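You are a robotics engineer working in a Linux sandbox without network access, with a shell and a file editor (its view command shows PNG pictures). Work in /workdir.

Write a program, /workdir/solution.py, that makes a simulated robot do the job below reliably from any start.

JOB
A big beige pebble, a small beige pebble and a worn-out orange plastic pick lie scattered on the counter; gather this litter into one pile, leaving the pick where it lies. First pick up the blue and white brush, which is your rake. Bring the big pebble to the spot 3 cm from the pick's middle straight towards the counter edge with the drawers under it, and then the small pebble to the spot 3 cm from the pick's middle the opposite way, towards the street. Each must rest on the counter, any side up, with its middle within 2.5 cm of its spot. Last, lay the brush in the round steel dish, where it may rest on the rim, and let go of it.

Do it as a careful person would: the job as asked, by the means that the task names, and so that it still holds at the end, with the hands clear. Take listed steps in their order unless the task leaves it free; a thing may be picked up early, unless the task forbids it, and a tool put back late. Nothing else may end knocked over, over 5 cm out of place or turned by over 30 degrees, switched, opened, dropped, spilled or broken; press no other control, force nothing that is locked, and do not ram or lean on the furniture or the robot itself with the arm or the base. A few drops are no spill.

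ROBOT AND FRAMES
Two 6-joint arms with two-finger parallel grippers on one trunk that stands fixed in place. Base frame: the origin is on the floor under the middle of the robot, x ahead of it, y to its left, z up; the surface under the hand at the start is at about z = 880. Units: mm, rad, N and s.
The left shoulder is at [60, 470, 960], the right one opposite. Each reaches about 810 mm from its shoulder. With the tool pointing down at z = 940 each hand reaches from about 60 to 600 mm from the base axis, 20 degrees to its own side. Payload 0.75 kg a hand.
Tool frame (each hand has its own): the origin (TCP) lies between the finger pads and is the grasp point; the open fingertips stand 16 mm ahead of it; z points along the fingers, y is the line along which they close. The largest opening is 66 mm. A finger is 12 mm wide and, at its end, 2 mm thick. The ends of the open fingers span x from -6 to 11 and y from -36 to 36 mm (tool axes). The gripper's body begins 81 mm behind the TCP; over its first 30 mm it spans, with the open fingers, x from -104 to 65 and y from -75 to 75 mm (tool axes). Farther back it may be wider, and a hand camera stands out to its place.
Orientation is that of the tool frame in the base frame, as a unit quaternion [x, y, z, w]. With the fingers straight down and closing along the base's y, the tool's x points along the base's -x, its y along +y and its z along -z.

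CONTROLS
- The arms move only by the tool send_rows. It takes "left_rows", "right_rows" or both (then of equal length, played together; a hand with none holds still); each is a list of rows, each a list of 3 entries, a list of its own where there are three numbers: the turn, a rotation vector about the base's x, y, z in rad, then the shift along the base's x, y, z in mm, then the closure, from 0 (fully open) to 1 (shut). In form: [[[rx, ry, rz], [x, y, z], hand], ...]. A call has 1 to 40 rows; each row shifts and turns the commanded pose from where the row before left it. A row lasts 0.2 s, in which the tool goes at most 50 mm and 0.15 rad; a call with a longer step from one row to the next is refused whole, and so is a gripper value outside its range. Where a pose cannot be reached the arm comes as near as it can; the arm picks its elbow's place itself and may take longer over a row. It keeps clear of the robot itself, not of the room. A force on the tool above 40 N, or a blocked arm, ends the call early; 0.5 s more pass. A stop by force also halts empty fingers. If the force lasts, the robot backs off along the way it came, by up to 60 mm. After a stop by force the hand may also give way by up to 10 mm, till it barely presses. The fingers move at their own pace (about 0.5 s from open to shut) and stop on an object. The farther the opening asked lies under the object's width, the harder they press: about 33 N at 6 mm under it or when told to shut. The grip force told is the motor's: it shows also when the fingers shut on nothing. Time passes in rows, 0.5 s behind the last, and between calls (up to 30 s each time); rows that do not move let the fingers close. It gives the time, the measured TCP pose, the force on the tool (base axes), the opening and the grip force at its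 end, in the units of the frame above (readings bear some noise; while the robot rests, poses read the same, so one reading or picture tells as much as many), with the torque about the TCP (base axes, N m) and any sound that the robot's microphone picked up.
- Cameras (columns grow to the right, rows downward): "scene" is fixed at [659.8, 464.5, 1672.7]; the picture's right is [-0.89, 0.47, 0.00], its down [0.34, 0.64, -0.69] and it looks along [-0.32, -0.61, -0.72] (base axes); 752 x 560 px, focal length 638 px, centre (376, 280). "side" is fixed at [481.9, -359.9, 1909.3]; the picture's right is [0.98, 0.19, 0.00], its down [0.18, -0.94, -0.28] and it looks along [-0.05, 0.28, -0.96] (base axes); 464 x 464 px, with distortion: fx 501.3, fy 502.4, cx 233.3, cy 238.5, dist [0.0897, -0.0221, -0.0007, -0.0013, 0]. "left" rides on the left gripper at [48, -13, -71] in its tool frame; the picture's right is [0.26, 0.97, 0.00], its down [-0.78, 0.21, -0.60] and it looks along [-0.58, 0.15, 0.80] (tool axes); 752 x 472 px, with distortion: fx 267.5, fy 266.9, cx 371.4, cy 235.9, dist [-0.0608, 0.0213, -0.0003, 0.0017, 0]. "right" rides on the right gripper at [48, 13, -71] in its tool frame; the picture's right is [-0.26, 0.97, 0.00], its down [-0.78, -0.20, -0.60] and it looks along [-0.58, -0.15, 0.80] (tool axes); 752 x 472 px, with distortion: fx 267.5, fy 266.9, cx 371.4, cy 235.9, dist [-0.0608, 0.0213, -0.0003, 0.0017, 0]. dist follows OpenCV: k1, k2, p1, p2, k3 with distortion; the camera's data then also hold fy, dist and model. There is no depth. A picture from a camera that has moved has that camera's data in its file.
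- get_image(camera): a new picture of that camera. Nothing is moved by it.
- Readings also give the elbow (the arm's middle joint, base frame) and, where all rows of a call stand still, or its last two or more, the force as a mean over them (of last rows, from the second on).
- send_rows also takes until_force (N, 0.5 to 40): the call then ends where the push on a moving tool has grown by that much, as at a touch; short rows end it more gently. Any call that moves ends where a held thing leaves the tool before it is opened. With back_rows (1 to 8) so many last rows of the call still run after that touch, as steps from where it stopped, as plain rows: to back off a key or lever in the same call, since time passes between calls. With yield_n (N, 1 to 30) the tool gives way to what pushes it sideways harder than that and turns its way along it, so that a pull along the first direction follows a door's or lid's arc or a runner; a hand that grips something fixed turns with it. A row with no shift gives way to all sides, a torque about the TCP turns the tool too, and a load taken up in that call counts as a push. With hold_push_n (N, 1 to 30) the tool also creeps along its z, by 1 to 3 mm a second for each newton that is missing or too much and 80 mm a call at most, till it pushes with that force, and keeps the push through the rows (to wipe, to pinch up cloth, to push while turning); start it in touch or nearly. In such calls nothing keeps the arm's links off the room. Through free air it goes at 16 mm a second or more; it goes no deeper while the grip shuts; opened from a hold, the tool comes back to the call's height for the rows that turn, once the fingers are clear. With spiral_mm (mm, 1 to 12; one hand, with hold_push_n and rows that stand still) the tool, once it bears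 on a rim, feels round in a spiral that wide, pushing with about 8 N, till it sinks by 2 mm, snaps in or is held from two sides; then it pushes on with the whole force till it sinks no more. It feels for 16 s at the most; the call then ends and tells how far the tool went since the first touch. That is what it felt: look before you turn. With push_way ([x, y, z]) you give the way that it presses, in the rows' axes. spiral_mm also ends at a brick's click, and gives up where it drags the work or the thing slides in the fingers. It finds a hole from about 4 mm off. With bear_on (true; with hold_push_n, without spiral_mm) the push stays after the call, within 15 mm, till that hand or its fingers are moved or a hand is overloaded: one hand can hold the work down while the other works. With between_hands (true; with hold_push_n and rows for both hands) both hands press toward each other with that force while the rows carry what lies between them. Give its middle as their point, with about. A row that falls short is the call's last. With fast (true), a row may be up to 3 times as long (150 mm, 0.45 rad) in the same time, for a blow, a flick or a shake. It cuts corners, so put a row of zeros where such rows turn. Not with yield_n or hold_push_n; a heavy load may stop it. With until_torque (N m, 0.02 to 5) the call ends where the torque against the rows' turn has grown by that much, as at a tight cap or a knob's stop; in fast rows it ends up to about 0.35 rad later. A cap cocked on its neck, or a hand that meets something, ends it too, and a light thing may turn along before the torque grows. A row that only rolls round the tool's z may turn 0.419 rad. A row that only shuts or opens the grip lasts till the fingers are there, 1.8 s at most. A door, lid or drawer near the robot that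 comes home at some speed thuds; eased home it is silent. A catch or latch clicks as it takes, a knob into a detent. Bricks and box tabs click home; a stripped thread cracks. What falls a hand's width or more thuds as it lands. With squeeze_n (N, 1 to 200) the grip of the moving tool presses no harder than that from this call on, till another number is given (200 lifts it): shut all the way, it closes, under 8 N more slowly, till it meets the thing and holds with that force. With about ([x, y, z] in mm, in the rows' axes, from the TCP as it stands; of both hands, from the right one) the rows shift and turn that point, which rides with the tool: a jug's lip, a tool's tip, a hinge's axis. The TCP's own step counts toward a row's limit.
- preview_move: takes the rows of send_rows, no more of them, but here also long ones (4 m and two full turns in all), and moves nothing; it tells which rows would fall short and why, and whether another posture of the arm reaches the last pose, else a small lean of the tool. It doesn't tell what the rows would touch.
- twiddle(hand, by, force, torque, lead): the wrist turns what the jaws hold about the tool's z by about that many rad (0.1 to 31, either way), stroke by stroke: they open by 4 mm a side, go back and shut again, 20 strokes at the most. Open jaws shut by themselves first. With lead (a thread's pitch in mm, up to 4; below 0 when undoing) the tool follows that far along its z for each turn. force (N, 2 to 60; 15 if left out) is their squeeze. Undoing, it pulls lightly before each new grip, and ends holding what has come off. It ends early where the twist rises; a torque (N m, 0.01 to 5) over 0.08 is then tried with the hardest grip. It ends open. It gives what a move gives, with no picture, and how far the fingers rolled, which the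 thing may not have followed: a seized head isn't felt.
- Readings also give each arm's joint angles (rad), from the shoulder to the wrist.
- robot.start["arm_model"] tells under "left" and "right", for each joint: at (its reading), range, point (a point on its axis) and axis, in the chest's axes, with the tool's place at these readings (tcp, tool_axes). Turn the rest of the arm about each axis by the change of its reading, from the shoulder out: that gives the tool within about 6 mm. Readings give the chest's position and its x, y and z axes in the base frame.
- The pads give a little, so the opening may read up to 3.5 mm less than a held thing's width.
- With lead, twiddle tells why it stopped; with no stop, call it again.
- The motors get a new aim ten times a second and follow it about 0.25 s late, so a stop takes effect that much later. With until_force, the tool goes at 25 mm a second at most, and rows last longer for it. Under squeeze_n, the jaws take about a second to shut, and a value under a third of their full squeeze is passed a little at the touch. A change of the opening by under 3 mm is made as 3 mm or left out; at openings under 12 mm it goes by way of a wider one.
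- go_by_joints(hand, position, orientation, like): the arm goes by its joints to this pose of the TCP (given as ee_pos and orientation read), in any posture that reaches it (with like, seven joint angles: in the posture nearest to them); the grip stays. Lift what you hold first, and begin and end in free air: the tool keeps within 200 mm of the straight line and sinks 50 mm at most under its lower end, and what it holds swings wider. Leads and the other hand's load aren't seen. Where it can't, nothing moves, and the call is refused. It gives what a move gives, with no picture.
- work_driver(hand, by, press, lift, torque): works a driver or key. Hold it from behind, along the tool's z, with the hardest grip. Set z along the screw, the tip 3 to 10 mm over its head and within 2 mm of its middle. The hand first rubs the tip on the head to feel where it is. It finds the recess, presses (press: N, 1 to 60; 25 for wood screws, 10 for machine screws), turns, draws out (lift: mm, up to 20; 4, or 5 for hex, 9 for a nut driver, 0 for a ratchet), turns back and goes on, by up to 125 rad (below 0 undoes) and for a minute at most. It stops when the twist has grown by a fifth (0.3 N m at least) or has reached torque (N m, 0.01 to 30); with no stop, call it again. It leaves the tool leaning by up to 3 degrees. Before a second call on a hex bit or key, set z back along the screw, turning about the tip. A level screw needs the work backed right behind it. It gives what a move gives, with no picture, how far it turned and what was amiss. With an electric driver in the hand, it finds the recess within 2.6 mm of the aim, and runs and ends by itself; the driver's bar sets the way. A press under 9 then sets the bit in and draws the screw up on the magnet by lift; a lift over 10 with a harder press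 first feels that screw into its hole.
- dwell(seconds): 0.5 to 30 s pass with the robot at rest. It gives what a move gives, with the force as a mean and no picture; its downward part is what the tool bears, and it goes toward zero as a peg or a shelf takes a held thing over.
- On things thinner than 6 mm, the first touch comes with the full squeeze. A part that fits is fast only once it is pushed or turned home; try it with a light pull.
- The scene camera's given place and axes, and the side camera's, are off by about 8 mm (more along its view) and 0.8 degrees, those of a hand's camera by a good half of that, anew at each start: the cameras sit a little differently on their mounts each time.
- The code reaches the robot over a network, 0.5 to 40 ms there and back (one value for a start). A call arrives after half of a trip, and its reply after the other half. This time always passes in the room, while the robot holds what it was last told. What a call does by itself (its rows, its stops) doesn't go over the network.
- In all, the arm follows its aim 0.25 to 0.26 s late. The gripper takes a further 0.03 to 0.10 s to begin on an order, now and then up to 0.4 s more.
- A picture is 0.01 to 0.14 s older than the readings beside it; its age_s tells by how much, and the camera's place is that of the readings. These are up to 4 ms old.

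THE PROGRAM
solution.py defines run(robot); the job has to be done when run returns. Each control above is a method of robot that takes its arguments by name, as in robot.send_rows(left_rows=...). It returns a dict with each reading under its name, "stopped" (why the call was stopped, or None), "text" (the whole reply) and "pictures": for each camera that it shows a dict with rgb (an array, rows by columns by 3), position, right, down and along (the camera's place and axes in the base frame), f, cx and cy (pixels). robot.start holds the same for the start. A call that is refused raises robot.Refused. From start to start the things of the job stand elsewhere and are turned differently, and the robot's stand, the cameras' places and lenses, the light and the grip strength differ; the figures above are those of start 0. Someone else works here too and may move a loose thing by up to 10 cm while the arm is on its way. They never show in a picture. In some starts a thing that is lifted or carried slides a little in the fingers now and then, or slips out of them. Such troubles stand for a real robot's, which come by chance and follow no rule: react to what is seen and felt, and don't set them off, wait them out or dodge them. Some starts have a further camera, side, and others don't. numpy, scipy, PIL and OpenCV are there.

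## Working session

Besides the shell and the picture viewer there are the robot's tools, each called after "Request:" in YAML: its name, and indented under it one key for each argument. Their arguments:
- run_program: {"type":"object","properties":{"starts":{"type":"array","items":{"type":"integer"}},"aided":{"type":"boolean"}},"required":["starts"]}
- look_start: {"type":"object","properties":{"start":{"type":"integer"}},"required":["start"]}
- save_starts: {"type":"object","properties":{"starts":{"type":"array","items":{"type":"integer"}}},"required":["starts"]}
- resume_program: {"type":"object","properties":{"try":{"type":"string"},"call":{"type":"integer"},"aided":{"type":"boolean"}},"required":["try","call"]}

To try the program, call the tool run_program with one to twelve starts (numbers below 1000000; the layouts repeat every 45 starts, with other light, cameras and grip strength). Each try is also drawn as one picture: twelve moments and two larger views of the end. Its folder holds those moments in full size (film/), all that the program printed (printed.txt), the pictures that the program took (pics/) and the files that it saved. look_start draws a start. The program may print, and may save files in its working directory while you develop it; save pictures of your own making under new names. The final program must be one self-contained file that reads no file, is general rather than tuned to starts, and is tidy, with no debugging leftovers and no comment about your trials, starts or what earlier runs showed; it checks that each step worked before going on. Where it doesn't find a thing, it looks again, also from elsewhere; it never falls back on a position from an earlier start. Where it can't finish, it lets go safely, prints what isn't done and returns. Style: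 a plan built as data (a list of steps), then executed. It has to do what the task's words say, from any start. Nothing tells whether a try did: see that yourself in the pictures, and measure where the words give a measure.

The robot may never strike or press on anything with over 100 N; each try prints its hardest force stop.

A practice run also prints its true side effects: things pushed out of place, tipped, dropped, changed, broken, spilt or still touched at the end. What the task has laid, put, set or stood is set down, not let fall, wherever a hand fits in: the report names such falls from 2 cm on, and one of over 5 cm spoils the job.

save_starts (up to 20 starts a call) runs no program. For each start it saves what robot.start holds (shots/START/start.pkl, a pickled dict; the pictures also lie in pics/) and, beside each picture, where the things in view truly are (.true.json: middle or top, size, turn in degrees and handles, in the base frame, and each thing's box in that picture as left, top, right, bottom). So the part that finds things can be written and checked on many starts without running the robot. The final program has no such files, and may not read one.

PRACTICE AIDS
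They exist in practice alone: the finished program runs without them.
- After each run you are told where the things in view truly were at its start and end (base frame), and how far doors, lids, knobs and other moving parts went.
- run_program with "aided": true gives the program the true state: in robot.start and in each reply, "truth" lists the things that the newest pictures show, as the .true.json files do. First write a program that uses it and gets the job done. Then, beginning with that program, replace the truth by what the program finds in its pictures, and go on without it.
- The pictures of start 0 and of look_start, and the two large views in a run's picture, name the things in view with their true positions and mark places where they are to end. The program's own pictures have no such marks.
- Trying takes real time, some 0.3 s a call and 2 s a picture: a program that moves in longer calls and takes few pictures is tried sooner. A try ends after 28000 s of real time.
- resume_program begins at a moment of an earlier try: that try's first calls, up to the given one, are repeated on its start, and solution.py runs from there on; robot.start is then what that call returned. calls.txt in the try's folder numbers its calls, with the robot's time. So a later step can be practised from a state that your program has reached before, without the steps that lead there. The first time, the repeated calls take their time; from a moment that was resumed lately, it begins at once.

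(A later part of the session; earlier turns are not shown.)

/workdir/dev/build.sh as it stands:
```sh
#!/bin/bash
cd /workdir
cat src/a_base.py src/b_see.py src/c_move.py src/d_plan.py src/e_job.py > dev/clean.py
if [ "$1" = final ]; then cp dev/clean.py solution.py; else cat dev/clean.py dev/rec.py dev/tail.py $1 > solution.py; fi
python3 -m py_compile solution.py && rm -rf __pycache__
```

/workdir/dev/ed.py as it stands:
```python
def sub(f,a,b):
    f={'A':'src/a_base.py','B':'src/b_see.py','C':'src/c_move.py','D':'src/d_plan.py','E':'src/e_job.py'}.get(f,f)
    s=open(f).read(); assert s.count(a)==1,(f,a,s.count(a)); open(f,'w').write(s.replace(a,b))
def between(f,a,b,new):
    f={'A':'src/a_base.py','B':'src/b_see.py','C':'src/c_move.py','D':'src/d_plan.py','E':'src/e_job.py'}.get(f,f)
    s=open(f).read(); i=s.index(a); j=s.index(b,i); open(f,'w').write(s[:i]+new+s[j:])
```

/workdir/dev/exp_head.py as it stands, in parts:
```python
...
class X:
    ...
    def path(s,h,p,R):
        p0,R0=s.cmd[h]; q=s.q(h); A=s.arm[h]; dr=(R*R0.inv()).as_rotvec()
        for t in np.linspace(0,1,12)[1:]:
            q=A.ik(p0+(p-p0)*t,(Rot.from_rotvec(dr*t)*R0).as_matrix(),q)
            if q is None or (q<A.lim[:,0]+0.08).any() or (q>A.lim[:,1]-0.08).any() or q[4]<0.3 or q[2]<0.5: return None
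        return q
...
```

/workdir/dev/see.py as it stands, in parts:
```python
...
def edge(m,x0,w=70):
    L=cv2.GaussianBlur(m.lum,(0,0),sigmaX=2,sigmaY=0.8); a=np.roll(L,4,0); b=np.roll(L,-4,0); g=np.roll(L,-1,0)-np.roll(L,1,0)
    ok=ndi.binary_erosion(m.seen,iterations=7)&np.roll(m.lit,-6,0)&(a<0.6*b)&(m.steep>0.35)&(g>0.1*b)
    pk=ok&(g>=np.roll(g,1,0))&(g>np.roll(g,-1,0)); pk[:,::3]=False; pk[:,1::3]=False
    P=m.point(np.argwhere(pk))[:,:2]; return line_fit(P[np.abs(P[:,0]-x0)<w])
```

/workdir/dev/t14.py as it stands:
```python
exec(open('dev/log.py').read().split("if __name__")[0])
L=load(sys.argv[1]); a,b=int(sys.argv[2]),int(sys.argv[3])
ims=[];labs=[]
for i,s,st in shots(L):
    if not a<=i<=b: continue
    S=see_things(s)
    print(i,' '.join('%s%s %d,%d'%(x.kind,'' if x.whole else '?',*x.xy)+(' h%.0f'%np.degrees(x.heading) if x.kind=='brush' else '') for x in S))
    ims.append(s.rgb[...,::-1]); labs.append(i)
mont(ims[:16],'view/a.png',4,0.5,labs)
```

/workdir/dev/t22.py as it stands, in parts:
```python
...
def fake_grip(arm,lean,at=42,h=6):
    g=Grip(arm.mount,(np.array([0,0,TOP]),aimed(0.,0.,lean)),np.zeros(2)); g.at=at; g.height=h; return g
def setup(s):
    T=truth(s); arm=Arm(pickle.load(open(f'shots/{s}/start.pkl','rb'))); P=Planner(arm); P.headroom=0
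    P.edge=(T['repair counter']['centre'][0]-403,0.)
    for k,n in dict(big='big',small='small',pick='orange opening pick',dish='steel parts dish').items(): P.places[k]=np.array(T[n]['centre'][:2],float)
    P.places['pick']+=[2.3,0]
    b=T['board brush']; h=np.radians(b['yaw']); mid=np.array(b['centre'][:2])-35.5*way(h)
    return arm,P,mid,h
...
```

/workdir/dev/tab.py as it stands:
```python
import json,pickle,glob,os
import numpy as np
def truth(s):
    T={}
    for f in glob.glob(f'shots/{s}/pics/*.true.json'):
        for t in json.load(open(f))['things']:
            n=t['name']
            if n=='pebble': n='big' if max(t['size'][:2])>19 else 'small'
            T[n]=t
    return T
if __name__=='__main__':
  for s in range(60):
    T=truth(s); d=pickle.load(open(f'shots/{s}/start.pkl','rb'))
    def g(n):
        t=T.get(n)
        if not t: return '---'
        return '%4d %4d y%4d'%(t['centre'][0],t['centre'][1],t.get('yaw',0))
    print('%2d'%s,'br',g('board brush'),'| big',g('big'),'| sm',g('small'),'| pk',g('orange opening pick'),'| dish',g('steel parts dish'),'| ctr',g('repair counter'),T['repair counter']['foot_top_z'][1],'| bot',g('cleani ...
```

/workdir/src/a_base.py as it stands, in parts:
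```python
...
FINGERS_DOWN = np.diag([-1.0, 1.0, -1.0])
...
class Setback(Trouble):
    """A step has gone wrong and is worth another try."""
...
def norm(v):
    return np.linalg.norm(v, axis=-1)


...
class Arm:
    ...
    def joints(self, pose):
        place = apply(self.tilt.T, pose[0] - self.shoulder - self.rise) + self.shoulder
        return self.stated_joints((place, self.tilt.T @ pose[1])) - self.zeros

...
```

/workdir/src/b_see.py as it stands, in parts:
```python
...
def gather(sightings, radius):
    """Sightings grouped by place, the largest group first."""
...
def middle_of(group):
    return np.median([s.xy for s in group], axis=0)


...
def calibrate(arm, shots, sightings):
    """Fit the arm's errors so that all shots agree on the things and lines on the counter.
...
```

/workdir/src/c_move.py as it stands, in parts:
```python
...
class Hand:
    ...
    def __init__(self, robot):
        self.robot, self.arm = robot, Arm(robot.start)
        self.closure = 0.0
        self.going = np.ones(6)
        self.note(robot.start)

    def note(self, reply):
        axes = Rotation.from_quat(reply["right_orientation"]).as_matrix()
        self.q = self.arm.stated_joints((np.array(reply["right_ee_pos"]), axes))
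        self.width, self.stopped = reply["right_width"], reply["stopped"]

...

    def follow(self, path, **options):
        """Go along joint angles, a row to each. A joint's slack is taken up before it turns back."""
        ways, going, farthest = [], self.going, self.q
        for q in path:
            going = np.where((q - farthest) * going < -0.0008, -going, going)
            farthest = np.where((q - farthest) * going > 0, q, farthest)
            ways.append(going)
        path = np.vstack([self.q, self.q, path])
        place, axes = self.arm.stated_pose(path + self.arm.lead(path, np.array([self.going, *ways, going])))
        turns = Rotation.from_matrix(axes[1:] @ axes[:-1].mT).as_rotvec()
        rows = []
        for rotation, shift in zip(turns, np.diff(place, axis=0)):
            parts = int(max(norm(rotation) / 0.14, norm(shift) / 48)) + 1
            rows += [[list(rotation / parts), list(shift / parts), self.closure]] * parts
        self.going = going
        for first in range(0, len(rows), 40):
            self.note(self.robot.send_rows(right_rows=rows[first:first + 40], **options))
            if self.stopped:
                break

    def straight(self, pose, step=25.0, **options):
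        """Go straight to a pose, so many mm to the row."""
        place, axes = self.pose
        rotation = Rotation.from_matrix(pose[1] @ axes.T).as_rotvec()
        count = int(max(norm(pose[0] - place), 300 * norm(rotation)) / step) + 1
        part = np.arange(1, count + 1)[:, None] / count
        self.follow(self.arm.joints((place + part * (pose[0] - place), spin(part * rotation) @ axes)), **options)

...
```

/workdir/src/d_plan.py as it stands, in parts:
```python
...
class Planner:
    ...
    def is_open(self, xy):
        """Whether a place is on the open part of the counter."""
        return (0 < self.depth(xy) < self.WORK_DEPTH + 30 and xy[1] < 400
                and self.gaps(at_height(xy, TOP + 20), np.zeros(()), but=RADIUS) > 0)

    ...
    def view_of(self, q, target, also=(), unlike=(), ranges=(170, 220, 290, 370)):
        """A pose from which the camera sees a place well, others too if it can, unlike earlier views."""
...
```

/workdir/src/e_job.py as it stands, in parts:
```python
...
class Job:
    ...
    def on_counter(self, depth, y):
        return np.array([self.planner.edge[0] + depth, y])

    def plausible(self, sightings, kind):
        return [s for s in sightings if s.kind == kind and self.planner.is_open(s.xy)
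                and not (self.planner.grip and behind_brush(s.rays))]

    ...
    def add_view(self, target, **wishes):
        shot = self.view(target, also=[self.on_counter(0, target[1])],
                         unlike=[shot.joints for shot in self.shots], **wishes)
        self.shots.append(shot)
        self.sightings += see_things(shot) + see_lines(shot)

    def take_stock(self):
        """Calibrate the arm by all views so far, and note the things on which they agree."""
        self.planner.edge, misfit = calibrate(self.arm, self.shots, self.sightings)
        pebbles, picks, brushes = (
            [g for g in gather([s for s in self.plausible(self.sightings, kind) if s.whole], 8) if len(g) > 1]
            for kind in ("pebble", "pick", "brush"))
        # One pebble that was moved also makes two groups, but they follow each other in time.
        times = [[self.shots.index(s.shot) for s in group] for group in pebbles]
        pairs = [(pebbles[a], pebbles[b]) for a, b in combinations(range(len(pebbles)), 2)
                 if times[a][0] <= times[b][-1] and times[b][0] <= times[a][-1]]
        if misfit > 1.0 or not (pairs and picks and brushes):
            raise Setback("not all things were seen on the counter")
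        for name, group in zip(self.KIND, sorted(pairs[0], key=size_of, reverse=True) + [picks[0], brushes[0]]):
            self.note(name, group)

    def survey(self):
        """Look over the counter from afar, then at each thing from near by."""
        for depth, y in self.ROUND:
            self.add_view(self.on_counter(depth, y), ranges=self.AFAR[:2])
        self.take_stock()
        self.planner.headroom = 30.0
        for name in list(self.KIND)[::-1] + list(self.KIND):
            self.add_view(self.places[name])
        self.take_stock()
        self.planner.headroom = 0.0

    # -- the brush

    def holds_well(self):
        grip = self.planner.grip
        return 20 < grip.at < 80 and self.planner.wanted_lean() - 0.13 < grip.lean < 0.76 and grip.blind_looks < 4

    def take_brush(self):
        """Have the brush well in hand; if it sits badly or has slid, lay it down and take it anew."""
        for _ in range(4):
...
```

```bash
cd /workdir && python3 - <<'E'
exec(open('dev/ed.py').read())
sub('C','''        self.going = np.ones(6)
        self.note(robot.start)
''','''        self.going = np.ones(6)
        self.note(robot.start)
        self.trail = self.q[None]
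''')
sub('C','''        self.going = going
        for first''','''        self.going, self.trail = going, path[1:]
        for first''')
sub('C','''    def straight(self, pose, step=25.0, **options):''','''    def retrace(self):
        """Go a few rows back along the way on which the arm was stopped."""
        reached = max(norm(self.trail - self.q).argmin(), 1)
        self.follow(self.trail[:reached][::-1][:3])

    def straight(self, pose, step=25.0, **options):''')
s=open('src/c_move.py').read().replace(', **options','')
open('src/c_move.py','w').write(s)
E
grep -n "options" src/*.py; dev/build.sh; python3 dev/t14.py 011_start55 0 50
```

```text
3 pick 577,-533 brush 385,-337 h-61
6 pick 324,-204 pebble? 240,-1 pebble 364,-26 pebble? 656,136
9 pick 320,-205 pebble 237,-15 pebble 357,-36 brush? 379,-323 h-60 brush? 564,-336 h-61 brush? 647,-72 h34
12 
15 pebble 359,-36
18 pebble? 233,-5 pebble 358,-31 brush? 381,-327 h-60
21 pick 322,-209 pebble? 235,-11 pebble 357,-34 brush 383,-331 h-60
24 pick 339,-202 pebble? 385,-13 pebble? 830,-91 brush 396,-333 h118
29 pick 324,-218 pebble? 240,-14 pebble 364,-41 brush 383,-344 h-61
32 pick 324,-218 pebble 364,-42 pebble? 784,-125 brush 384,-347 h-61
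35 pebble 363,-44 pebble? 685,-48 pebble? 714,-38 brush 765,10 h-155
38 
41 pebble 363,-44
44 pick 324,-217 pebble? 242,-20 pebble 363,-43 brush 384,-344 h-62 brush? 657,-89 h34
47 pick 324,-218 pebble? 646,181 brush 385,-347 h-61 brush? 773,-4 h24
50 pick 324,-218 brush 384,-345 h-61
```

View /workdir/view/a.png

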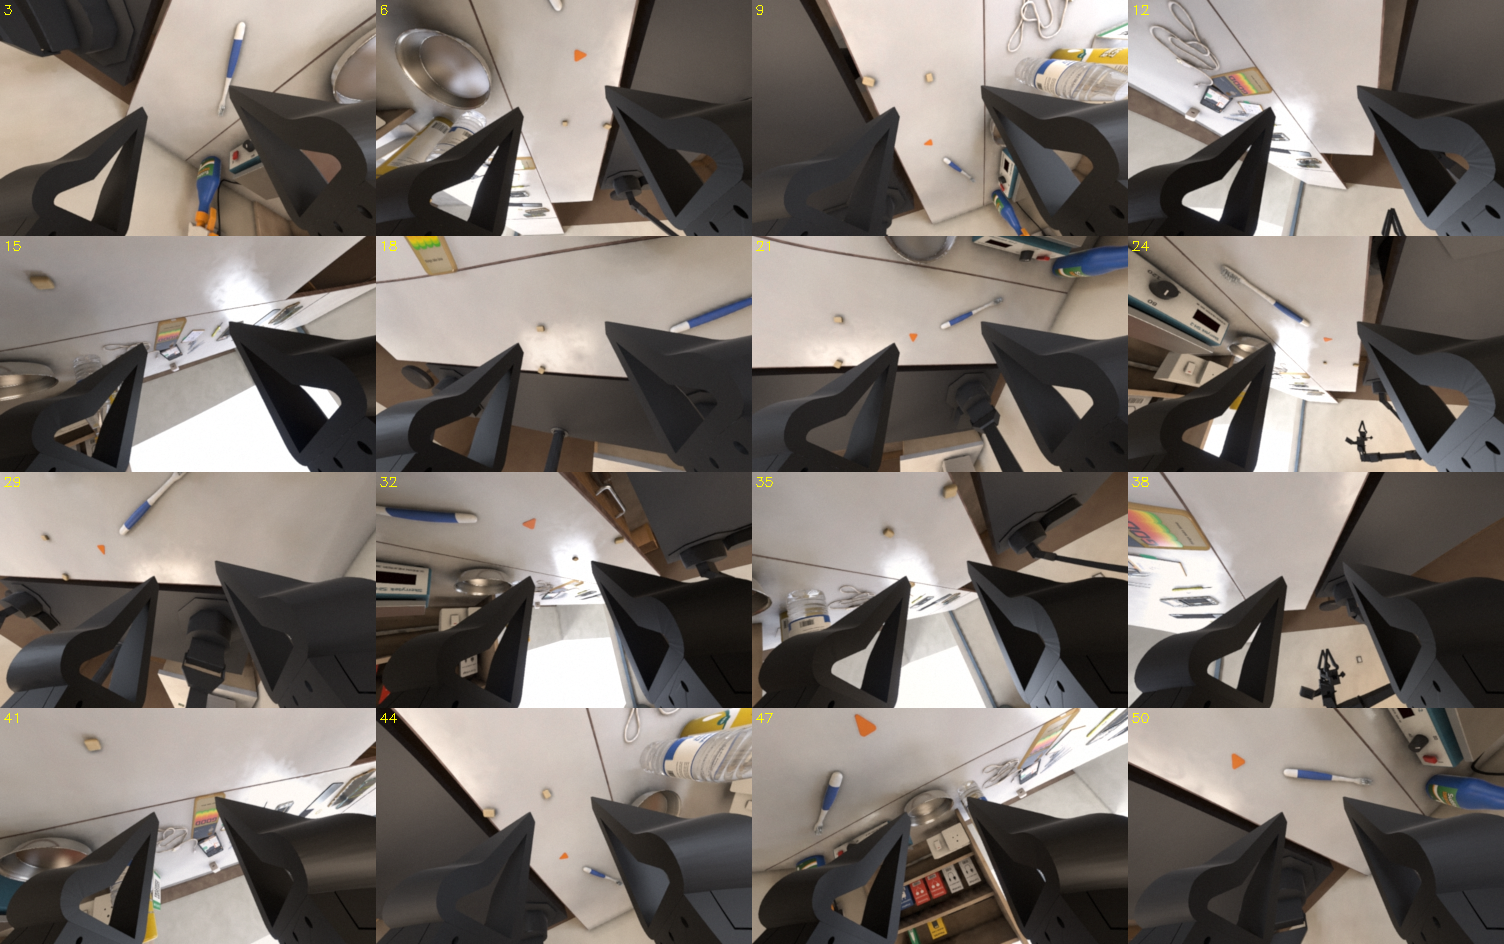

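```bash
cd /workdir && python3 - <<'E'
exec(open('dev/ed.py').read())
between('E','    def take_stock(self):','''        pebbles, picks, brushes = (''','''    def calibrate(self):
        self.planner.edge, misfit = calibrate(self.arm, self.shots, self.sightings)
        if misfit > 1.0:
            raise Setback("the views of the counter do not agree")

    def take_stock(self):
        """Note the things on which several views agree."""
''')
sub('E','if misfit > 1.0 or not (pairs and picks and brushes):','if not (pairs and picks and brushes):')
between('E','    def survey(self):','    # -- the brush','''    def survey(self):
        """Look over the counter from afar, then twice from near by at whatever has shown there."""
        for depth, y in self.ROUND:
            self.add_view(self.on_counter(depth, y), ranges=self.AFAR[:2])
        self.calibrate()
        self.planner.headroom = 30.0
        leads = [middle_of(group) for kind, most in (("pebble", 3), ("pick", 1), ("brush", 1))
                 for group in gather(self.plausible(self.sightings, kind), 30)[:most]]
        for place in leads[::-1] + leads:
            self.add_view(place)
        self.calibrate()
        self.take_stock()
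        self.planner.headroom = 0.0

''')
sub('D','return (0 < self.depth(xy) <','return (-10 < self.depth(xy) <')
E
dev/build.sh; grep -n "def calibrate" -r src
```

```text
src/b_see.py:266:def calibrate(arm, shots, sightings):
src/e_job.py:160:    def calibrate(self):
```

```bash
cd /workdir && sed -i 's/def calibrate(self):/def recalibrate(self):/; s/self\.calibrate()/self.recalibrate()/' src/e_job.py && dev/build.sh && cat > dev/t23.py <<'E'
exec(open('dev/t22.py').read().split("def one")[0])
for s in (0,10):
  arm,P,mid,h=setup(s); q=arm.joints((np.array([350.,-228,1049]),FINGERS_DOWN))
  for grip in (None,fake_grip(arm,0.55)):
   for hr in ((0,) if grip else (0,110)):
    P.grip=grip; P.headroom=hr; print('start',s,'grip',bool(grip),'headroom',hr)
    for d in (0,120,240,360):
        o=''
        for y in (-640,-550,-400,-200,0,200,300,400):
            t=np.array([P.edge[0]+d,y]); o+=' %5s'%('' if P.is_open(t) else 'c')
            for r in ((170,220,290,370),(290,350,420)):
                try: v=P.view_of(q,t,ranges=r); o+='+'
                except Trouble: o+='-'
        print(d,o)
E
python3 dev/t23.py
```

```text
start 0 grip False headroom 0
0       ++      ++      ++      ++      ++      ++      ++     c++
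120       ++      ++      ++      ++      ++      ++      ++     c-+
240       ++      ++      ++      ++      ++      ++      ++     c--
360      c++     c++     c++      ++     c++     c++     c--     c--
start 0 grip False headroom 110
0       ++      ++      ++      ++      ++      ++      ++     c++
120       ++      ++      ++      ++      ++      ++      ++     c-+
240       ++      ++      ++      ++      ++      ++      ++     c--
360      c++     c++     c++      ++     c++     c++     c--     c--
start 0 grip True headroom 0
0       ++      ++      ++      ++      ++      ++      ++     c++
120       ++      ++      ++      ++      ++      ++      ++     c-+
240       ++      ++      ++      ++      ++      ++      ++     c--
360      c++     c++     c++      ++     c++     c-+     c--     c--
start 10 grip False headroom 0
0       ++      ++      ++      ++      ++      ++      ++     c++
120       ++      ++      ++      ++      ++      ++      ++     c-+
240       ++      ++      ++      ++      ++      ++      ++     c--
360      c++     c++     c++      ++     c++     c++     c--     c--
start 10 grip False headroom 110
0       ++      ++      ++      ++      ++      ++      ++     c++
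120       ++      ++      ++      ++      ++      ++      ++     c-+
240       ++      ++      ++      ++      ++      ++      ++     c--
360      c++     c++     c++      ++     c++     c++     c--     c--
start 10 grip True headroom 0
0       ++      ++      ++      ++      ++      ++      ++     c++
120       ++      ++      ++      ++      ++      ++      ++     c++
240       ++      ++      ++      ++      ++      ++      ++     c--
360      c++     c++     c++      ++     c++     c++     c--     c--
```

```bash
cd /workdir && sed -i 's/and xy\[1\] < 400/and xy[1] < 340/' src/d_plan.py && dev/build.sh
```

```text
(no output)
```

Request:
run_program:
  starts: [49,51,55,61,64,7,12,35,29,33,44,42]
  aided: true

```text
start 49: the program ran to its end; ended at 482 s after 270 calls; force stops 2, the hardest at 40 N; side effects: none; picture: runs/012_start49/film.png
truly, at the start (base frame, mm): board brush middle [299.0, -268.0, 888.0], turned -130.0 degrees; pebble middle [425.0, 137.0, 885.0], turned -11.0 degrees; repair counter middle [636.0, 176.0, 441.0], turned -90.0 degrees; pebble middle [377.0, 124.0, 884.0], turned 100.0 degrees; steel parts dish middle [664.0, -200.0, 901.0], turned 91.0 degrees; orange opening pick middle [422.0, -154.0, 880.0], turned -90.0 degrees; lid middle [605.0, -78.0, 1090.0], turned 180.0 degrees; tool drawer middle [417.0, -13.0, 761.0], slid to 0.0 (shut 0.0, open 340.0); cleaning alcohol bottle middle [605.0, -78.0, 986.0], turned -180.0 degrees; yellowed printed case middle [574.0, 154.0, 885.0], turned -91.0 degrees; white usb cable middle [623.0, 50.0, 885.0]; heater temperature dial middle [546.0, -460.0, 917.0], turned to 0.0 degrees (shut -135.0, open 135.0); lid middle [700.0, -72.0, 1070.0], turned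 180.0 degrees; contact cleaner can middle [700.0, -72.0, 977.0], turned 180.0 degrees; usb cable plug middle [681.0, 64.0, 884.0], turned -128.0 degrees; silver foil battery middle [625.0, 249.0, 885.0], turned -109.0 degrees
truly, at the end (base frame, mm): board brush middle [623.0, -201.0, 923.0], turned -1.0 degrees; pebble middle [393.0, -157.0, 885.0], turned 107.0 degrees; repair counter middle [636.0, 176.0, 441.0], turned -90.0 degrees; pebble middle [461.0, -157.0, 884.0], turned 144.0 degrees; steel parts dish middle [664.0, -200.0, 901.0], turned 91.0 degrees; orange opening pick middle [422.0, -154.0, 880.0], turned -90.0 degrees; cleaning alcohol bottle middle [605.0, -78.0, 986.0], turned -180.0 degrees; lid middle [605.0, -78.0, 1090.0], turned 180.0 degrees; tool drawer middle [417.0, -13.0, 761.0], slid to 0.0 (shut 0.0, open 340.0); contact cleaner can middle [700.0, -72.0, 977.0], turned 180.0 degrees; lid middle [700.0, -72.0, 1070.0], turned 180.0 degrees; white usb cable middle [623.0, 50.0, 885.0]; heater temperature dial middle [546.0, -460.0, 917.0], turned to 0.0 degrees (shut -135.0, open 135.0); screen heater middle [625.0, -435.0, 926.0], turned -90.0 degrees; hutch socket switch middle [760.0, -257.0, 985.0], turned to -8.0 degrees (shut -8.0, open 8.0); usb cable plug middle [681.0, 64.0, 884.0], turned -128.0 degrees
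truly, parts that move: tool drawer slides from 0 (shut) to 340 (open) mm: 0 at the start, 0 to 0 on the way, 0 at the end; heater temperature dial turns from -135 (shut) to 135 (open) degrees: 0 at the start, 0 to 0 on the way, 0 at the end; heater switch turns from -9 (shut) to 9 (open) degrees: -9 at the start, -9 to -9 on the way, -9 at the end; screen cleaner trigger turns from 0 (shut) to 20 (open) degrees: -0 at the start, -0 to -0 on the way, -0 at the end; ticket drawer slides from 0 (shut) to 340 (open) mm: 0 at the start, 0 to 0 on the way, 0 at the end; hutch socket switch turns from -8 (shut) to 8 (open) degrees: -8 at the start, -8 to -8 on the way, -8 at the end; battery drawer slides from 0 (shut) to 340 (open) mm: 0 at the start, 0 to 0 on the way, 0 at the end
Trying again: the arm has met resistance.
Trying again: the arm has met resistance.
Trying again: the fingers did not close on the brush.
Both pebbles lie by the pick and the brush lies in the dish.

start 51: the program ran to its end; ended at 280 s after 157 calls; force stops 0; side effects: none; picture: runs/012_start51/film.png
truly, at the start (base frame, mm): board brush middle [298.0, -289.0, 888.0], turned 83.0 degrees; pebble middle [302.0, 240.0, 885.0], turned 69.0 degrees; repair counter middle [636.0, 226.0, 441.0], turned -90.0 degrees; pebble middle [430.0, 2.0, 884.0], turned -94.0 degrees; steel parts dish middle [581.0, -162.0, 901.0], turned -103.0 degrees; orange opening pick middle [401.0, -152.0, 880.0], turned -90.0 degrees; heater temperature dial middle [546.0, -410.0, 917.0], turned to 0.0 degrees (shut -135.0, open 135.0); lid middle [605.0, -28.0, 1090.0], turned 180.0 degrees; tool drawer middle [417.0, 37.0, 761.0], slid to 0.0 (shut 0.0, open 340.0); cleaning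 alcohol bottle middle [605.0, -28.0, 986.0], turned 180.0 degrees; heater switch middle [550.0, -458.0, 918.0], turned to -9.0 degrees (shut -9.0, open 9.0); screen cleaner trigger middle [555.0, -539.0, 1060.0], turned to -0.0 degrees (shut 0.0, open 20.0); yellowed printed case middle [574.0, 204.0, 885.0], turned -91.0 degrees; screen heater middle [625.0, -385.0, 926.0], turned -90.0 degrees; white usb cable middle [623.0, 100.0, 885.0]; screen cleaner middle [555.0, -570.0, 992.0], turned -90.0 degrees
truly, at the end (base frame, mm): board brush middle [548.0, -164.0, 922.0], turned 3.0 degrees; pebble middle [370.0, -153.0, 885.0], turned 20.0 degrees; repair counter middle [636.0, 226.0, 441.0], turned -90.0 degrees; pebble middle [436.0, -155.0, 884.0], turned -105.0 degrees; steel parts dish middle [581.0, -162.0, 901.0], turned -103.0 degrees; orange opening pick middle [401.0, -152.0, 880.0], turned -90.0 degrees; cleaning alcohol bottle middle [605.0, -28.0, 986.0], turned 180.0 degrees; lid middle [605.0, -28.0, 1090.0], turned 180.0 degrees; tool drawer middle [417.0, 37.0, 761.0], slid to 0.0 (shut 0.0, open 340.0); heater temperature dial middle [546.0, -410.0, 917.0], turned to 0.0 degrees (shut -135.0, open 135.0); screen heater middle [625.0, -385.0, 926.0], turned -90.0 degrees; heater switch middle [550.0, -458.0, 918.0], turned to -9.0 degrees (shut -9.0, open 9.0); contact cleaner can middle [700.0, -22.0, 977.0], turned 180.0 degrees; lid middle [700.0, -22.0, 1070.0], turned 180.0 degrees; white usb cable middle [623.0, 100.0, 885.0]; battery drawer middle [416.0, 37.0, 618.0], slid to 0.0 (shut 0.0, open 340.0)
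truly, parts that move: heater temperature dial turns from -135 (shut) to 135 (open) degrees: 0 at the start, 0 to 0 on the way, 0 at the end; tool drawer slides from 0 (shut) to 340 (open) mm: 0 at the start, 0 to 0 on the way, 0 at the end; heater switch turns from -9 (shut) to 9 (open) degrees: -9 at the start, -9 to -9 on the way, -9 at the end; screen cleaner trigger turns from 0 (shut) to 20 (open) degrees: -0 at the start, -0 to -0 on the way, -0 at the end; battery drawer slides from 0 (shut) to 340 (open) mm: 0 at the start, 0 to 0 on the way, 0 at the end; hutch socket switch turns from -8 (shut) to 8 (open) degrees: -8 at the start, -8 to -8 on the way, -8 at the end; ticket drawer slides from 0 (shut) to 340 (open) mm: 0 at the start, 0 to 0 on the way, 0 at the end
Both pebbles lie by the pick and the brush lies in the dish.

start 55: the program ran to its end; ended at 292 s after 161 calls; force stops 0; side effects: none; picture: runs/012_start55/film.png
truly, at the start (base frame, mm): board brush middle [401.0, -372.0, 888.0], turned -61.0 degrees; pebble middle [243.0, -18.0, 885.0], turned -33.0 degrees; repair counter middle [636.0, 176.0, 441.0], turned -90.0 degrees; pebble middle [362.0, -40.0, 884.0], turned -89.0 degrees; steel parts dish middle [567.0, -212.0, 901.0], turned -81.0 degrees; orange opening pick middle [321.0, -215.0, 880.0], turned -90.0 degrees; tool drawer middle [417.0, -13.0, 761.0], slid to 0.0 (shut 0.0, open 340.0); lid middle [605.0, -78.0, 1090.0], turned 180.0 degrees; cleaning alcohol bottle middle [605.0, -78.0, 986.0], turned 180.0 degrees; yellowed printed case middle [574.0, 154.0, 885.0], turned -91.0 degrees; white usb cable middle [623.0, 50.0, 885.0]; heater temperature dial middle [546.0, -460.0, 917.0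], turned to 0.0 degrees (shut -135.0, open 135.0); heater switch middle [550.0, -508.0, 918.0], turned to -9.0 degrees (shut -9.0, open 9.0); lid middle [700.0, -72.0, 1070.0], turned 180.0 degrees; screen heater middle [625.0, -435.0, 926.0], turned -90.0 degrees; contact cleaner can middle [700.0, -72.0, 977.0], turned 180.0 degrees
truly, at the end (base frame, mm): board brush middle [538.0, -199.0, 922.0], turned -23.0 degrees; pebble middle [287.0, -217.0, 885.0], turned -64.0 degrees; repair counter middle [636.0, 176.0, 441.0], turned -90.0 degrees; pebble middle [356.0, -216.0, 884.0], turned -124.0 degrees; steel parts dish middle [567.0, -212.0, 901.0], turned -81.0 degrees; orange opening pick middle [321.0, -215.0, 880.0], turned -90.0 degrees; tool drawer middle [417.0, -13.0, 761.0], slid to 0.0 (shut 0.0, open 340.0); cleaning alcohol bottle middle [605.0, -78.0, 986.0], turned 180.0 degrees; heater temperature dial middle [546.0, -460.0, 917.0], turned to 0.0 degrees (shut -135.0, open 135.0); ticket drawer middle [415.0, -465.0, 752.0], slid to 0.0 (shut 0.0, open 340.0); lid middle [605.0, -78.0, 1090.0], turned 180.0 degrees; heater switch middle [550.0, -508.0, 918.0], turned to -9.0 degrees (shut -9.0, open 9.0); screen heater middle [625.0, -435.0, 926.0], turned -90.0 degrees; contact cleaner can middle [700.0, -72.0, 977.0], turned 180.0 degrees; lid middle [700.0, -72.0, 1070.0], turned 180.0 degrees; white usb cable middle [623.0, 50.0, 885.0]
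truly, parts that move: tool drawer slides from 0 (shut) to 340 (open) mm: 0 at the start, 0 to 0 on the way, 0 at the end; heater temperature dial turns from -135 (shut) to 135 (open) degrees: 0 at the start, 0 to 0 on the way, 0 at the end; heater switch turns from -9 (shut) to 9 (open) degrees: -9 at the start, -9 to -9 on the way, -9 at the end; ticket drawer slides from 0 (shut) to 340 (open) mm: 0 at the start, 0 to 0 on the way, 0 at the end; hutch socket switch turns from -8 (shut) to 8 (open) degrees: -8 at the start, -8 to -8 on the way, -8 at the end; screen cleaner trigger turns from 0 (shut) to 20 (open) degrees: -0 at the start, -0 to -0 on the way, -0 at the end; battery drawer slides from 0 (shut) to 340 (open) mm: 0 at the start, 0 to 0 on the way, 0 at the end
Both pebbles lie by the pick and the brush lies in the dish.

start 61: the program ran to its end; ended at 290 s after 165 calls; force stops 0; side effects: none; picture: runs/012_start61/film.png
truly, at the start (base frame, mm): board brush middle [332.0, -265.0, 888.0], turned -116.0 degrees; pebble middle [401.0, 91.0, 885.0], turned -48.0 degrees; repair counter middle [686.0, 226.0, 441.0], turned -90.0 degrees; pebble middle [491.0, 102.0, 884.0], turned -10.0 degrees; steel parts dish middle [688.0, -173.0, 901.0], turned -176.0 degrees; orange opening pick middle [448.0, -70.0, 880.0], turned -90.0 degrees; tool drawer middle [467.0, 37.0, 761.0], slid to 0.0 (shut 0.0, open 340.0); lid middle [655.0, -28.0, 1090.0], turned 180.0 degrees; cleaning alcohol bottle middle [655.0, -28.0, 986.0], turned 180.0 degrees; yellowed printed case middle [624.0, 204.0, 885.0], turned -91.0 degrees; white usb cable middle [673.0, 100.0, 885.0]; heater temperature dial middle [596.0, -410.0, 917.0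], turned to 0.0 degrees (shut -135.0, open 135.0)
truly, at the end (base frame, mm): board brush middle [656.0, -172.0, 922.0], turned -3.0 degrees; pebble middle [416.0, -71.0, 885.0], turned 16.0 degrees; repair counter middle [686.0, 226.0, 441.0], turned -90.0 degrees; pebble middle [484.0, -66.0, 884.0], turned -16.0 degrees; steel parts dish middle [688.0, -173.0, 901.0], turned -176.0 degrees; orange opening pick middle [448.0, -70.0, 880.0], turned -90.0 degrees; cleaning alcohol bottle middle [655.0, -28.0, 986.0], turned 180.0 degrees; tool drawer middle [467.0, 37.0, 761.0], slid to 0.0 (shut 0.0, open 340.0); lid middle [655.0, -28.0, 1090.0], turned 180.0 degrees; white usb cable middle [673.0, 100.0, 885.0]; contact cleaner can middle [750.0, -22.0, 977.0], turned 180.0 degrees; lid middle [750.0, -22.0, 1070.0], turned 180.0 degrees; heater temperature dial middle [596.0, -410.0, 917.0], turned to 0.0 degrees (shut -135.0, open 135.0); yellowed printed case middle [624.0, 204.0, 885.0], turned -91.0 degrees; battery drawer middle [466.0, 37.0, 618.0], slid to 0.0 (shut 0.0, open 340.0); screen heater middle [675.0, -385.0, 926.0], turned -90.0 degrees
truly, parts that move: tool drawer slides from 0 (shut) to 340 (open) mm: 0 at the start, 0 to 0 on the way, 0 at the end; heater temperature dial turns from -135 (shut) to 135 (open) degrees: 0 at the start, 0 to 0 on the way, 0 at the end; screen cleaner trigger turns from 0 (shut) to 20 (open) degrees: -0 at the start, -0 to -0 on the way, -0 at the end; heater switch turns from -9 (shut) to 9 (open) degrees: -9 at the start, -9 to -9 on the way, -9 at the end; ticket drawer slides from 0 (shut) to 340 (open) mm: 0 at the start, 0 to 0 on the way, 0 at the end; hutch socket switch turns from -8 (shut) to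 8 (open) degrees: -8 at the start, -8 to -8 on the way, -8 at the end; battery drawer slides from 0 (shut) to 340 (open) mm: 0 at the start, 0 to 0 on the way, 0 at the end
Trying again: the fingers did not close on the brush.
Both pebbles lie by the pick and the brush lies in the dish.

start 64: the program ran to its end; ended at 271 s after 159 calls; force stops 0; side effects: none; picture: runs/012_start64/film.png
truly, at the start (base frame, mm): board brush middle [317.0, -284.0, 888.0], turned -78.0 degrees; pebble middle [282.0, 29.0, 885.0], turned 114.0 degrees; repair counter middle [636.0, 226.0, 441.0], turned -90.0 degrees; pebble middle [511.0, 13.0, 884.0], turned -94.0 degrees; steel parts dish middle [661.0, -169.0, 901.0], turned -180.0 degrees; orange opening pick middle [328.0, -42.0, 880.0], turned -90.0 degrees; heater temperature dial middle [546.0, -410.0, 917.0], turned to 0.0 degrees (shut -135.0, open 135.0); heater switch middle [550.0, -458.0, 918.0], turned to -9.0 degrees (shut -9.0, open 9.0); screen cleaner trigger middle [555.0, -539.0, 1060.0], turned to -0.0 degrees (shut 0.0, open 20.0); screen heater middle [625.0, -385.0, 926.0], turned -90.0 degrees; tool drawer middle [417.0, 37.0, 761.0], slid to 0.0 (shut 0.0, open 340.0); lid middle [605.0, -28.0, 1090.0], turned 180.0 degrees; cleaning alcohol bottle middle [605.0, -28.0, 986.0], turned -180.0 degrees; screen cleaner middle [555.0, -570.0, 992.0], turned -90.0 degrees; yellowed printed case middle [574.0, 204.0, 885.0], turned -91.0 degrees; white usb cable middle [623.0, 100.0, 885.0]
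truly, at the end (base frame, mm): board brush middle [628.0, -171.0, 922.0], turned 0.0 degrees; pebble middle [293.0, -40.0, 885.0], turned 107.0 degrees; repair counter middle [636.0, 226.0, 441.0], turned -90.0 degrees; pebble middle [365.0, -43.0, 884.0], turned -165.0 degrees; steel parts dish middle [661.0, -169.0, 901.0], turned -180.0 degrees; orange opening pick middle [328.0, -42.0, 880.0], turned -90.0 degrees; tool drawer middle [417.0, 37.0, 761.0], slid to 0.0 (shut 0.0, open 340.0); cleaning alcohol bottle middle [605.0, -28.0, 986.0], turned -180.0 degrees; lid middle [605.0, -28.0, 1090.0], turned 180.0 degrees; white usb cable middle [623.0, 100.0, 885.0]; yellowed printed case middle [574.0, 204.0, 885.0], turned -91.0 degrees; contact cleaner can middle [700.0, -22.0, 977.0], turned 180.0 degrees; lid middle [700.0, -22.0, 1070.0], turned 180.0 degrees; battery drawer middle [416.0, 37.0, 618.0], slid to 0.0 (shut 0.0, open 340.0); usb cable plug middle [681.0, 114.0, 884.0], turned -128.0 degrees; heater temperature dial middle [546.0, -410.0, 917.0], turned to 0.0 degrees (shut -135.0, open 135.0)
truly, parts that move: heater temperature dial turns from -135 (shut) to 135 (open) degrees: 0 at the start, 0 to 0 on the way, 0 at the end; heater switch turns from -9 (shut) to 9 (open) degrees: -9 at the start, -9 to -9 on the way, -9 at the end; screen cleaner trigger turns from 0 (shut) to 20 (open) degrees: -0 at the start, -0 to -0 on the way, -0 at the end; tool drawer slides from 0 (shut) to 340 (open) mm: 0 at the start, 0 to 0 on the way, 0 at the end; hutch socket switch turns from -8 (shut) to 8 (open) degrees: -8 at the start, -8 to -8 on the way, -8 at the end; battery drawer slides from 0 (shut) to 340 (open) mm: 0 at the start, 0 to 0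 on the way, 0 at the end; ticket drawer slides from 0 (shut) to 340 (open) mm: 0 at the start, 0 to 0 on the way, 0 at the end
Trying again: the fingers did not close on the brush.
Both pebbles lie by the pick and the brush lies in the dish.

start 7: the program ran to its end; ended at 414 s after 270 calls; force stops 0; side effects: none; picture: runs/012_start7/film.png
truly, at the start (base frame, mm): board brush middle [439.0, -350.0, 888.0], turned 180.0 degrees; pebble middle [393.0, 145.0, 885.0], turned -149.0 degrees; repair counter middle [686.0, 126.0, 441.0], turned -90.0 degrees; pebble middle [496.0, 133.0, 884.0], turned 2.0 degrees; steel parts dish middle [654.0, -262.0, 901.0], turned -173.0 degrees; orange opening pick middle [394.0, -281.0, 880.0], turned -90.0 degrees; lid middle [655.0, -128.0, 1090.0], turned 180.0 degrees; heater temperature dial middle [596.0, -510.0, 917.0], turned to 0.0 degrees (shut -135.0, open 135.0); cleaning alcohol bottle middle [655.0, -128.0, 986.0], turned 180.0 degrees; tool drawer middle [467.0, -63.0, 761.0], slid to 0.0 (shut 0.0, open 340.0); heater switch middle [600.0, -558.0, 918.0], turned to -9.0 degrees (shut -9.0, open 9.0); yellowed printed case middle [624.0, 104.0, 885.0], turned -91.0 degrees; screen heater middle [675.0, -485.0, 926.0], turned -90.0 degrees; screen cleaner trigger middle [605.0, -639.0, 1060.0], turned to -0.0 degrees (shut 0.0, open 20.0); ticket drawer middle [465.0, -515.0, 752.0], slid to 0.0 (shut 0.0, open 340.0); lid middle [750.0, -122.0, 1070.0], turned 180.0 degrees
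truly, at the end (base frame, mm): board brush middle [622.0, -258.0, 922.0], turned -9.0 degrees; pebble middle [363.0, -278.0, 885.0], turned 162.0 degrees; repair counter middle [686.0, 126.0, 441.0], turned -90.0 degrees; pebble middle [427.0, -280.0, 884.0], turned -44.0 degrees; steel parts dish middle [654.0, -262.0, 901.0], turned -173.0 degrees; orange opening pick middle [394.0, -281.0, 880.0], turned -90.0 degrees; cleaning alcohol bottle middle [655.0, -128.0, 986.0], turned 180.0 degrees; lid middle [655.0, -128.0, 1090.0], turned 180.0 degrees; heater temperature dial middle [596.0, -510.0, 917.0], turned to 0.0 degrees (shut -135.0, open 135.0); tool drawer middle [467.0, -63.0, 761.0], slid to 0.0 (shut 0.0, open 340.0); screen heater middle [675.0, -485.0, 926.0], turned -90.0 degrees; heater switch middle [600.0, -558.0, 918.0], turned to -9.0 degrees (shut -9.0, open 9.0); ticket drawer middle [465.0, -515.0, 752.0], slid to 0.0 (shut 0.0, open 340.0); contact cleaner can middle [750.0, -122.0, 977.0], turned 180.0 degrees; lid middle [750.0, -122.0, 1070.0], turned 180.0 degrees; hutch socket switch middle [810.0, -307.0, 985.0], turned to -8.0 degrees (shut -8.0, open 8.0)
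truly, parts that move: heater temperature dial turns from -135 (shut) to 135 (open) degrees: 0 at the start, 0 to 0 on the way, 0 at the end; tool drawer slides from 0 (shut) to 340 (open) mm: 0 at the start, 0 to 0 on the way, 0 at the end; heater switch turns from -9 (shut) to 9 (open) degrees: -9 at the start, -9 to -9 on the way, -9 at the end; screen cleaner trigger turns from 0 (shut) to 20 (open) degrees: -0 at the start, -0 to -0 on the way, -0 at the end; ticket drawer slides from 0 (shut) to 340 (open) mm: 0 at the start, 0 to 0 on the way, 0 at the end; hutch socket switch turns from -8 (shut) to 8 (open) degrees: -8 at the start, -8 to -8 on the way, -8 at the end; battery drawer slides from 0 (shut) to 340 (open) mm: 0 at the start, 0 to 0 on the way, 0 at the end
Trying again: the fingers did not close on the brush.
Both pebbles lie by the pick and the brush lies in the dish.

start 12: the program ran to its end; ended at 264 s after 166 calls; force stops 0; side effects: none; picture: runs/012_start12/film.png
truly, at the start (base frame, mm): board brush middle [370.0, -132.0, 888.0], turned -151.0 degrees; pebble middle [258.0, 39.0, 885.0], turned -45.0 degrees; repair counter middle [636.0, 226.0, 441.0], turned -90.0 degrees; pebble middle [452.0, 166.0, 884.0], turned 175.0 degrees; steel parts dish middle [579.0, -189.0, 901.0], turned -89.0 degrees; orange opening pick middle [419.0, 19.0, 880.0], turned -90.0 degrees; yellowed printed case middle [574.0, 204.0, 885.0], turned -91.0 degrees; tool drawer middle [417.0, 37.0, 761.0], slid to 0.0 (shut 0.0, open 340.0); lid middle [605.0, -28.0, 1090.0], turned 180.0 degrees; cleaning alcohol bottle middle [605.0, -28.0, 986.0], turned -180.0 degrees; white usb cable middle [623.0, 100.0, 885.0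]; silver foil battery middle [625.0, 299.0, 885.0], turned -109.0 degrees; usb cable plug middle [681.0, 114.0, 884.0], turned -128.0 degrees; lid middle [700.0, -22.0, 1070.0], turned 180.0 degrees; contact cleaner can middle [700.0, -22.0, 977.0], turned 180.0 degrees; gold precision screwdriver middle [610.0, 416.0, 885.0], turned 96.0 degrees
truly, at the end (base frame, mm): board brush middle [550.0, -178.0, 922.0], turned -19.0 degrees; pebble middle [385.0, 19.0, 885.0], turned -96.0 degrees; repair counter middle [636.0, 226.0, 441.0], turned -90.0 degrees; pebble middle [454.0, 18.0, 884.0], turned -140.0 degrees; steel parts dish middle [579.0, -189.0, 901.0], turned -89.0 degrees; orange opening pick middle [419.0, 19.0, 880.0], turned -90.0 degrees; cleaning alcohol bottle middle [605.0, -28.0, 986.0], turned -180.0 degrees; lid middle [605.0, -28.0, 1090.0], turned 180.0 degrees; white usb cable middle [623.0, 100.0, 885.0]; yellowed printed case middle [574.0, 204.0, 885.0], turned -91.0 degrees; contact cleaner can middle [700.0, -22.0, 977.0], turned 180.0 degrees; lid middle [700.0, -22.0, 1070.0], turned 180.0 degrees; usb cable plug middle [681.0, 114.0, 884.0], turned -128.0 degrees; small cable plug middle [740.0, 179.0, 883.0], turned -83.0 degrees; silver foil battery middle [625.0, 299.0, 885.0], turned -109.0 degrees; hutch socket switch middle [760.0, -207.0, 985.0], turned to -8.0 degrees (shut -8.0, open 8.0)
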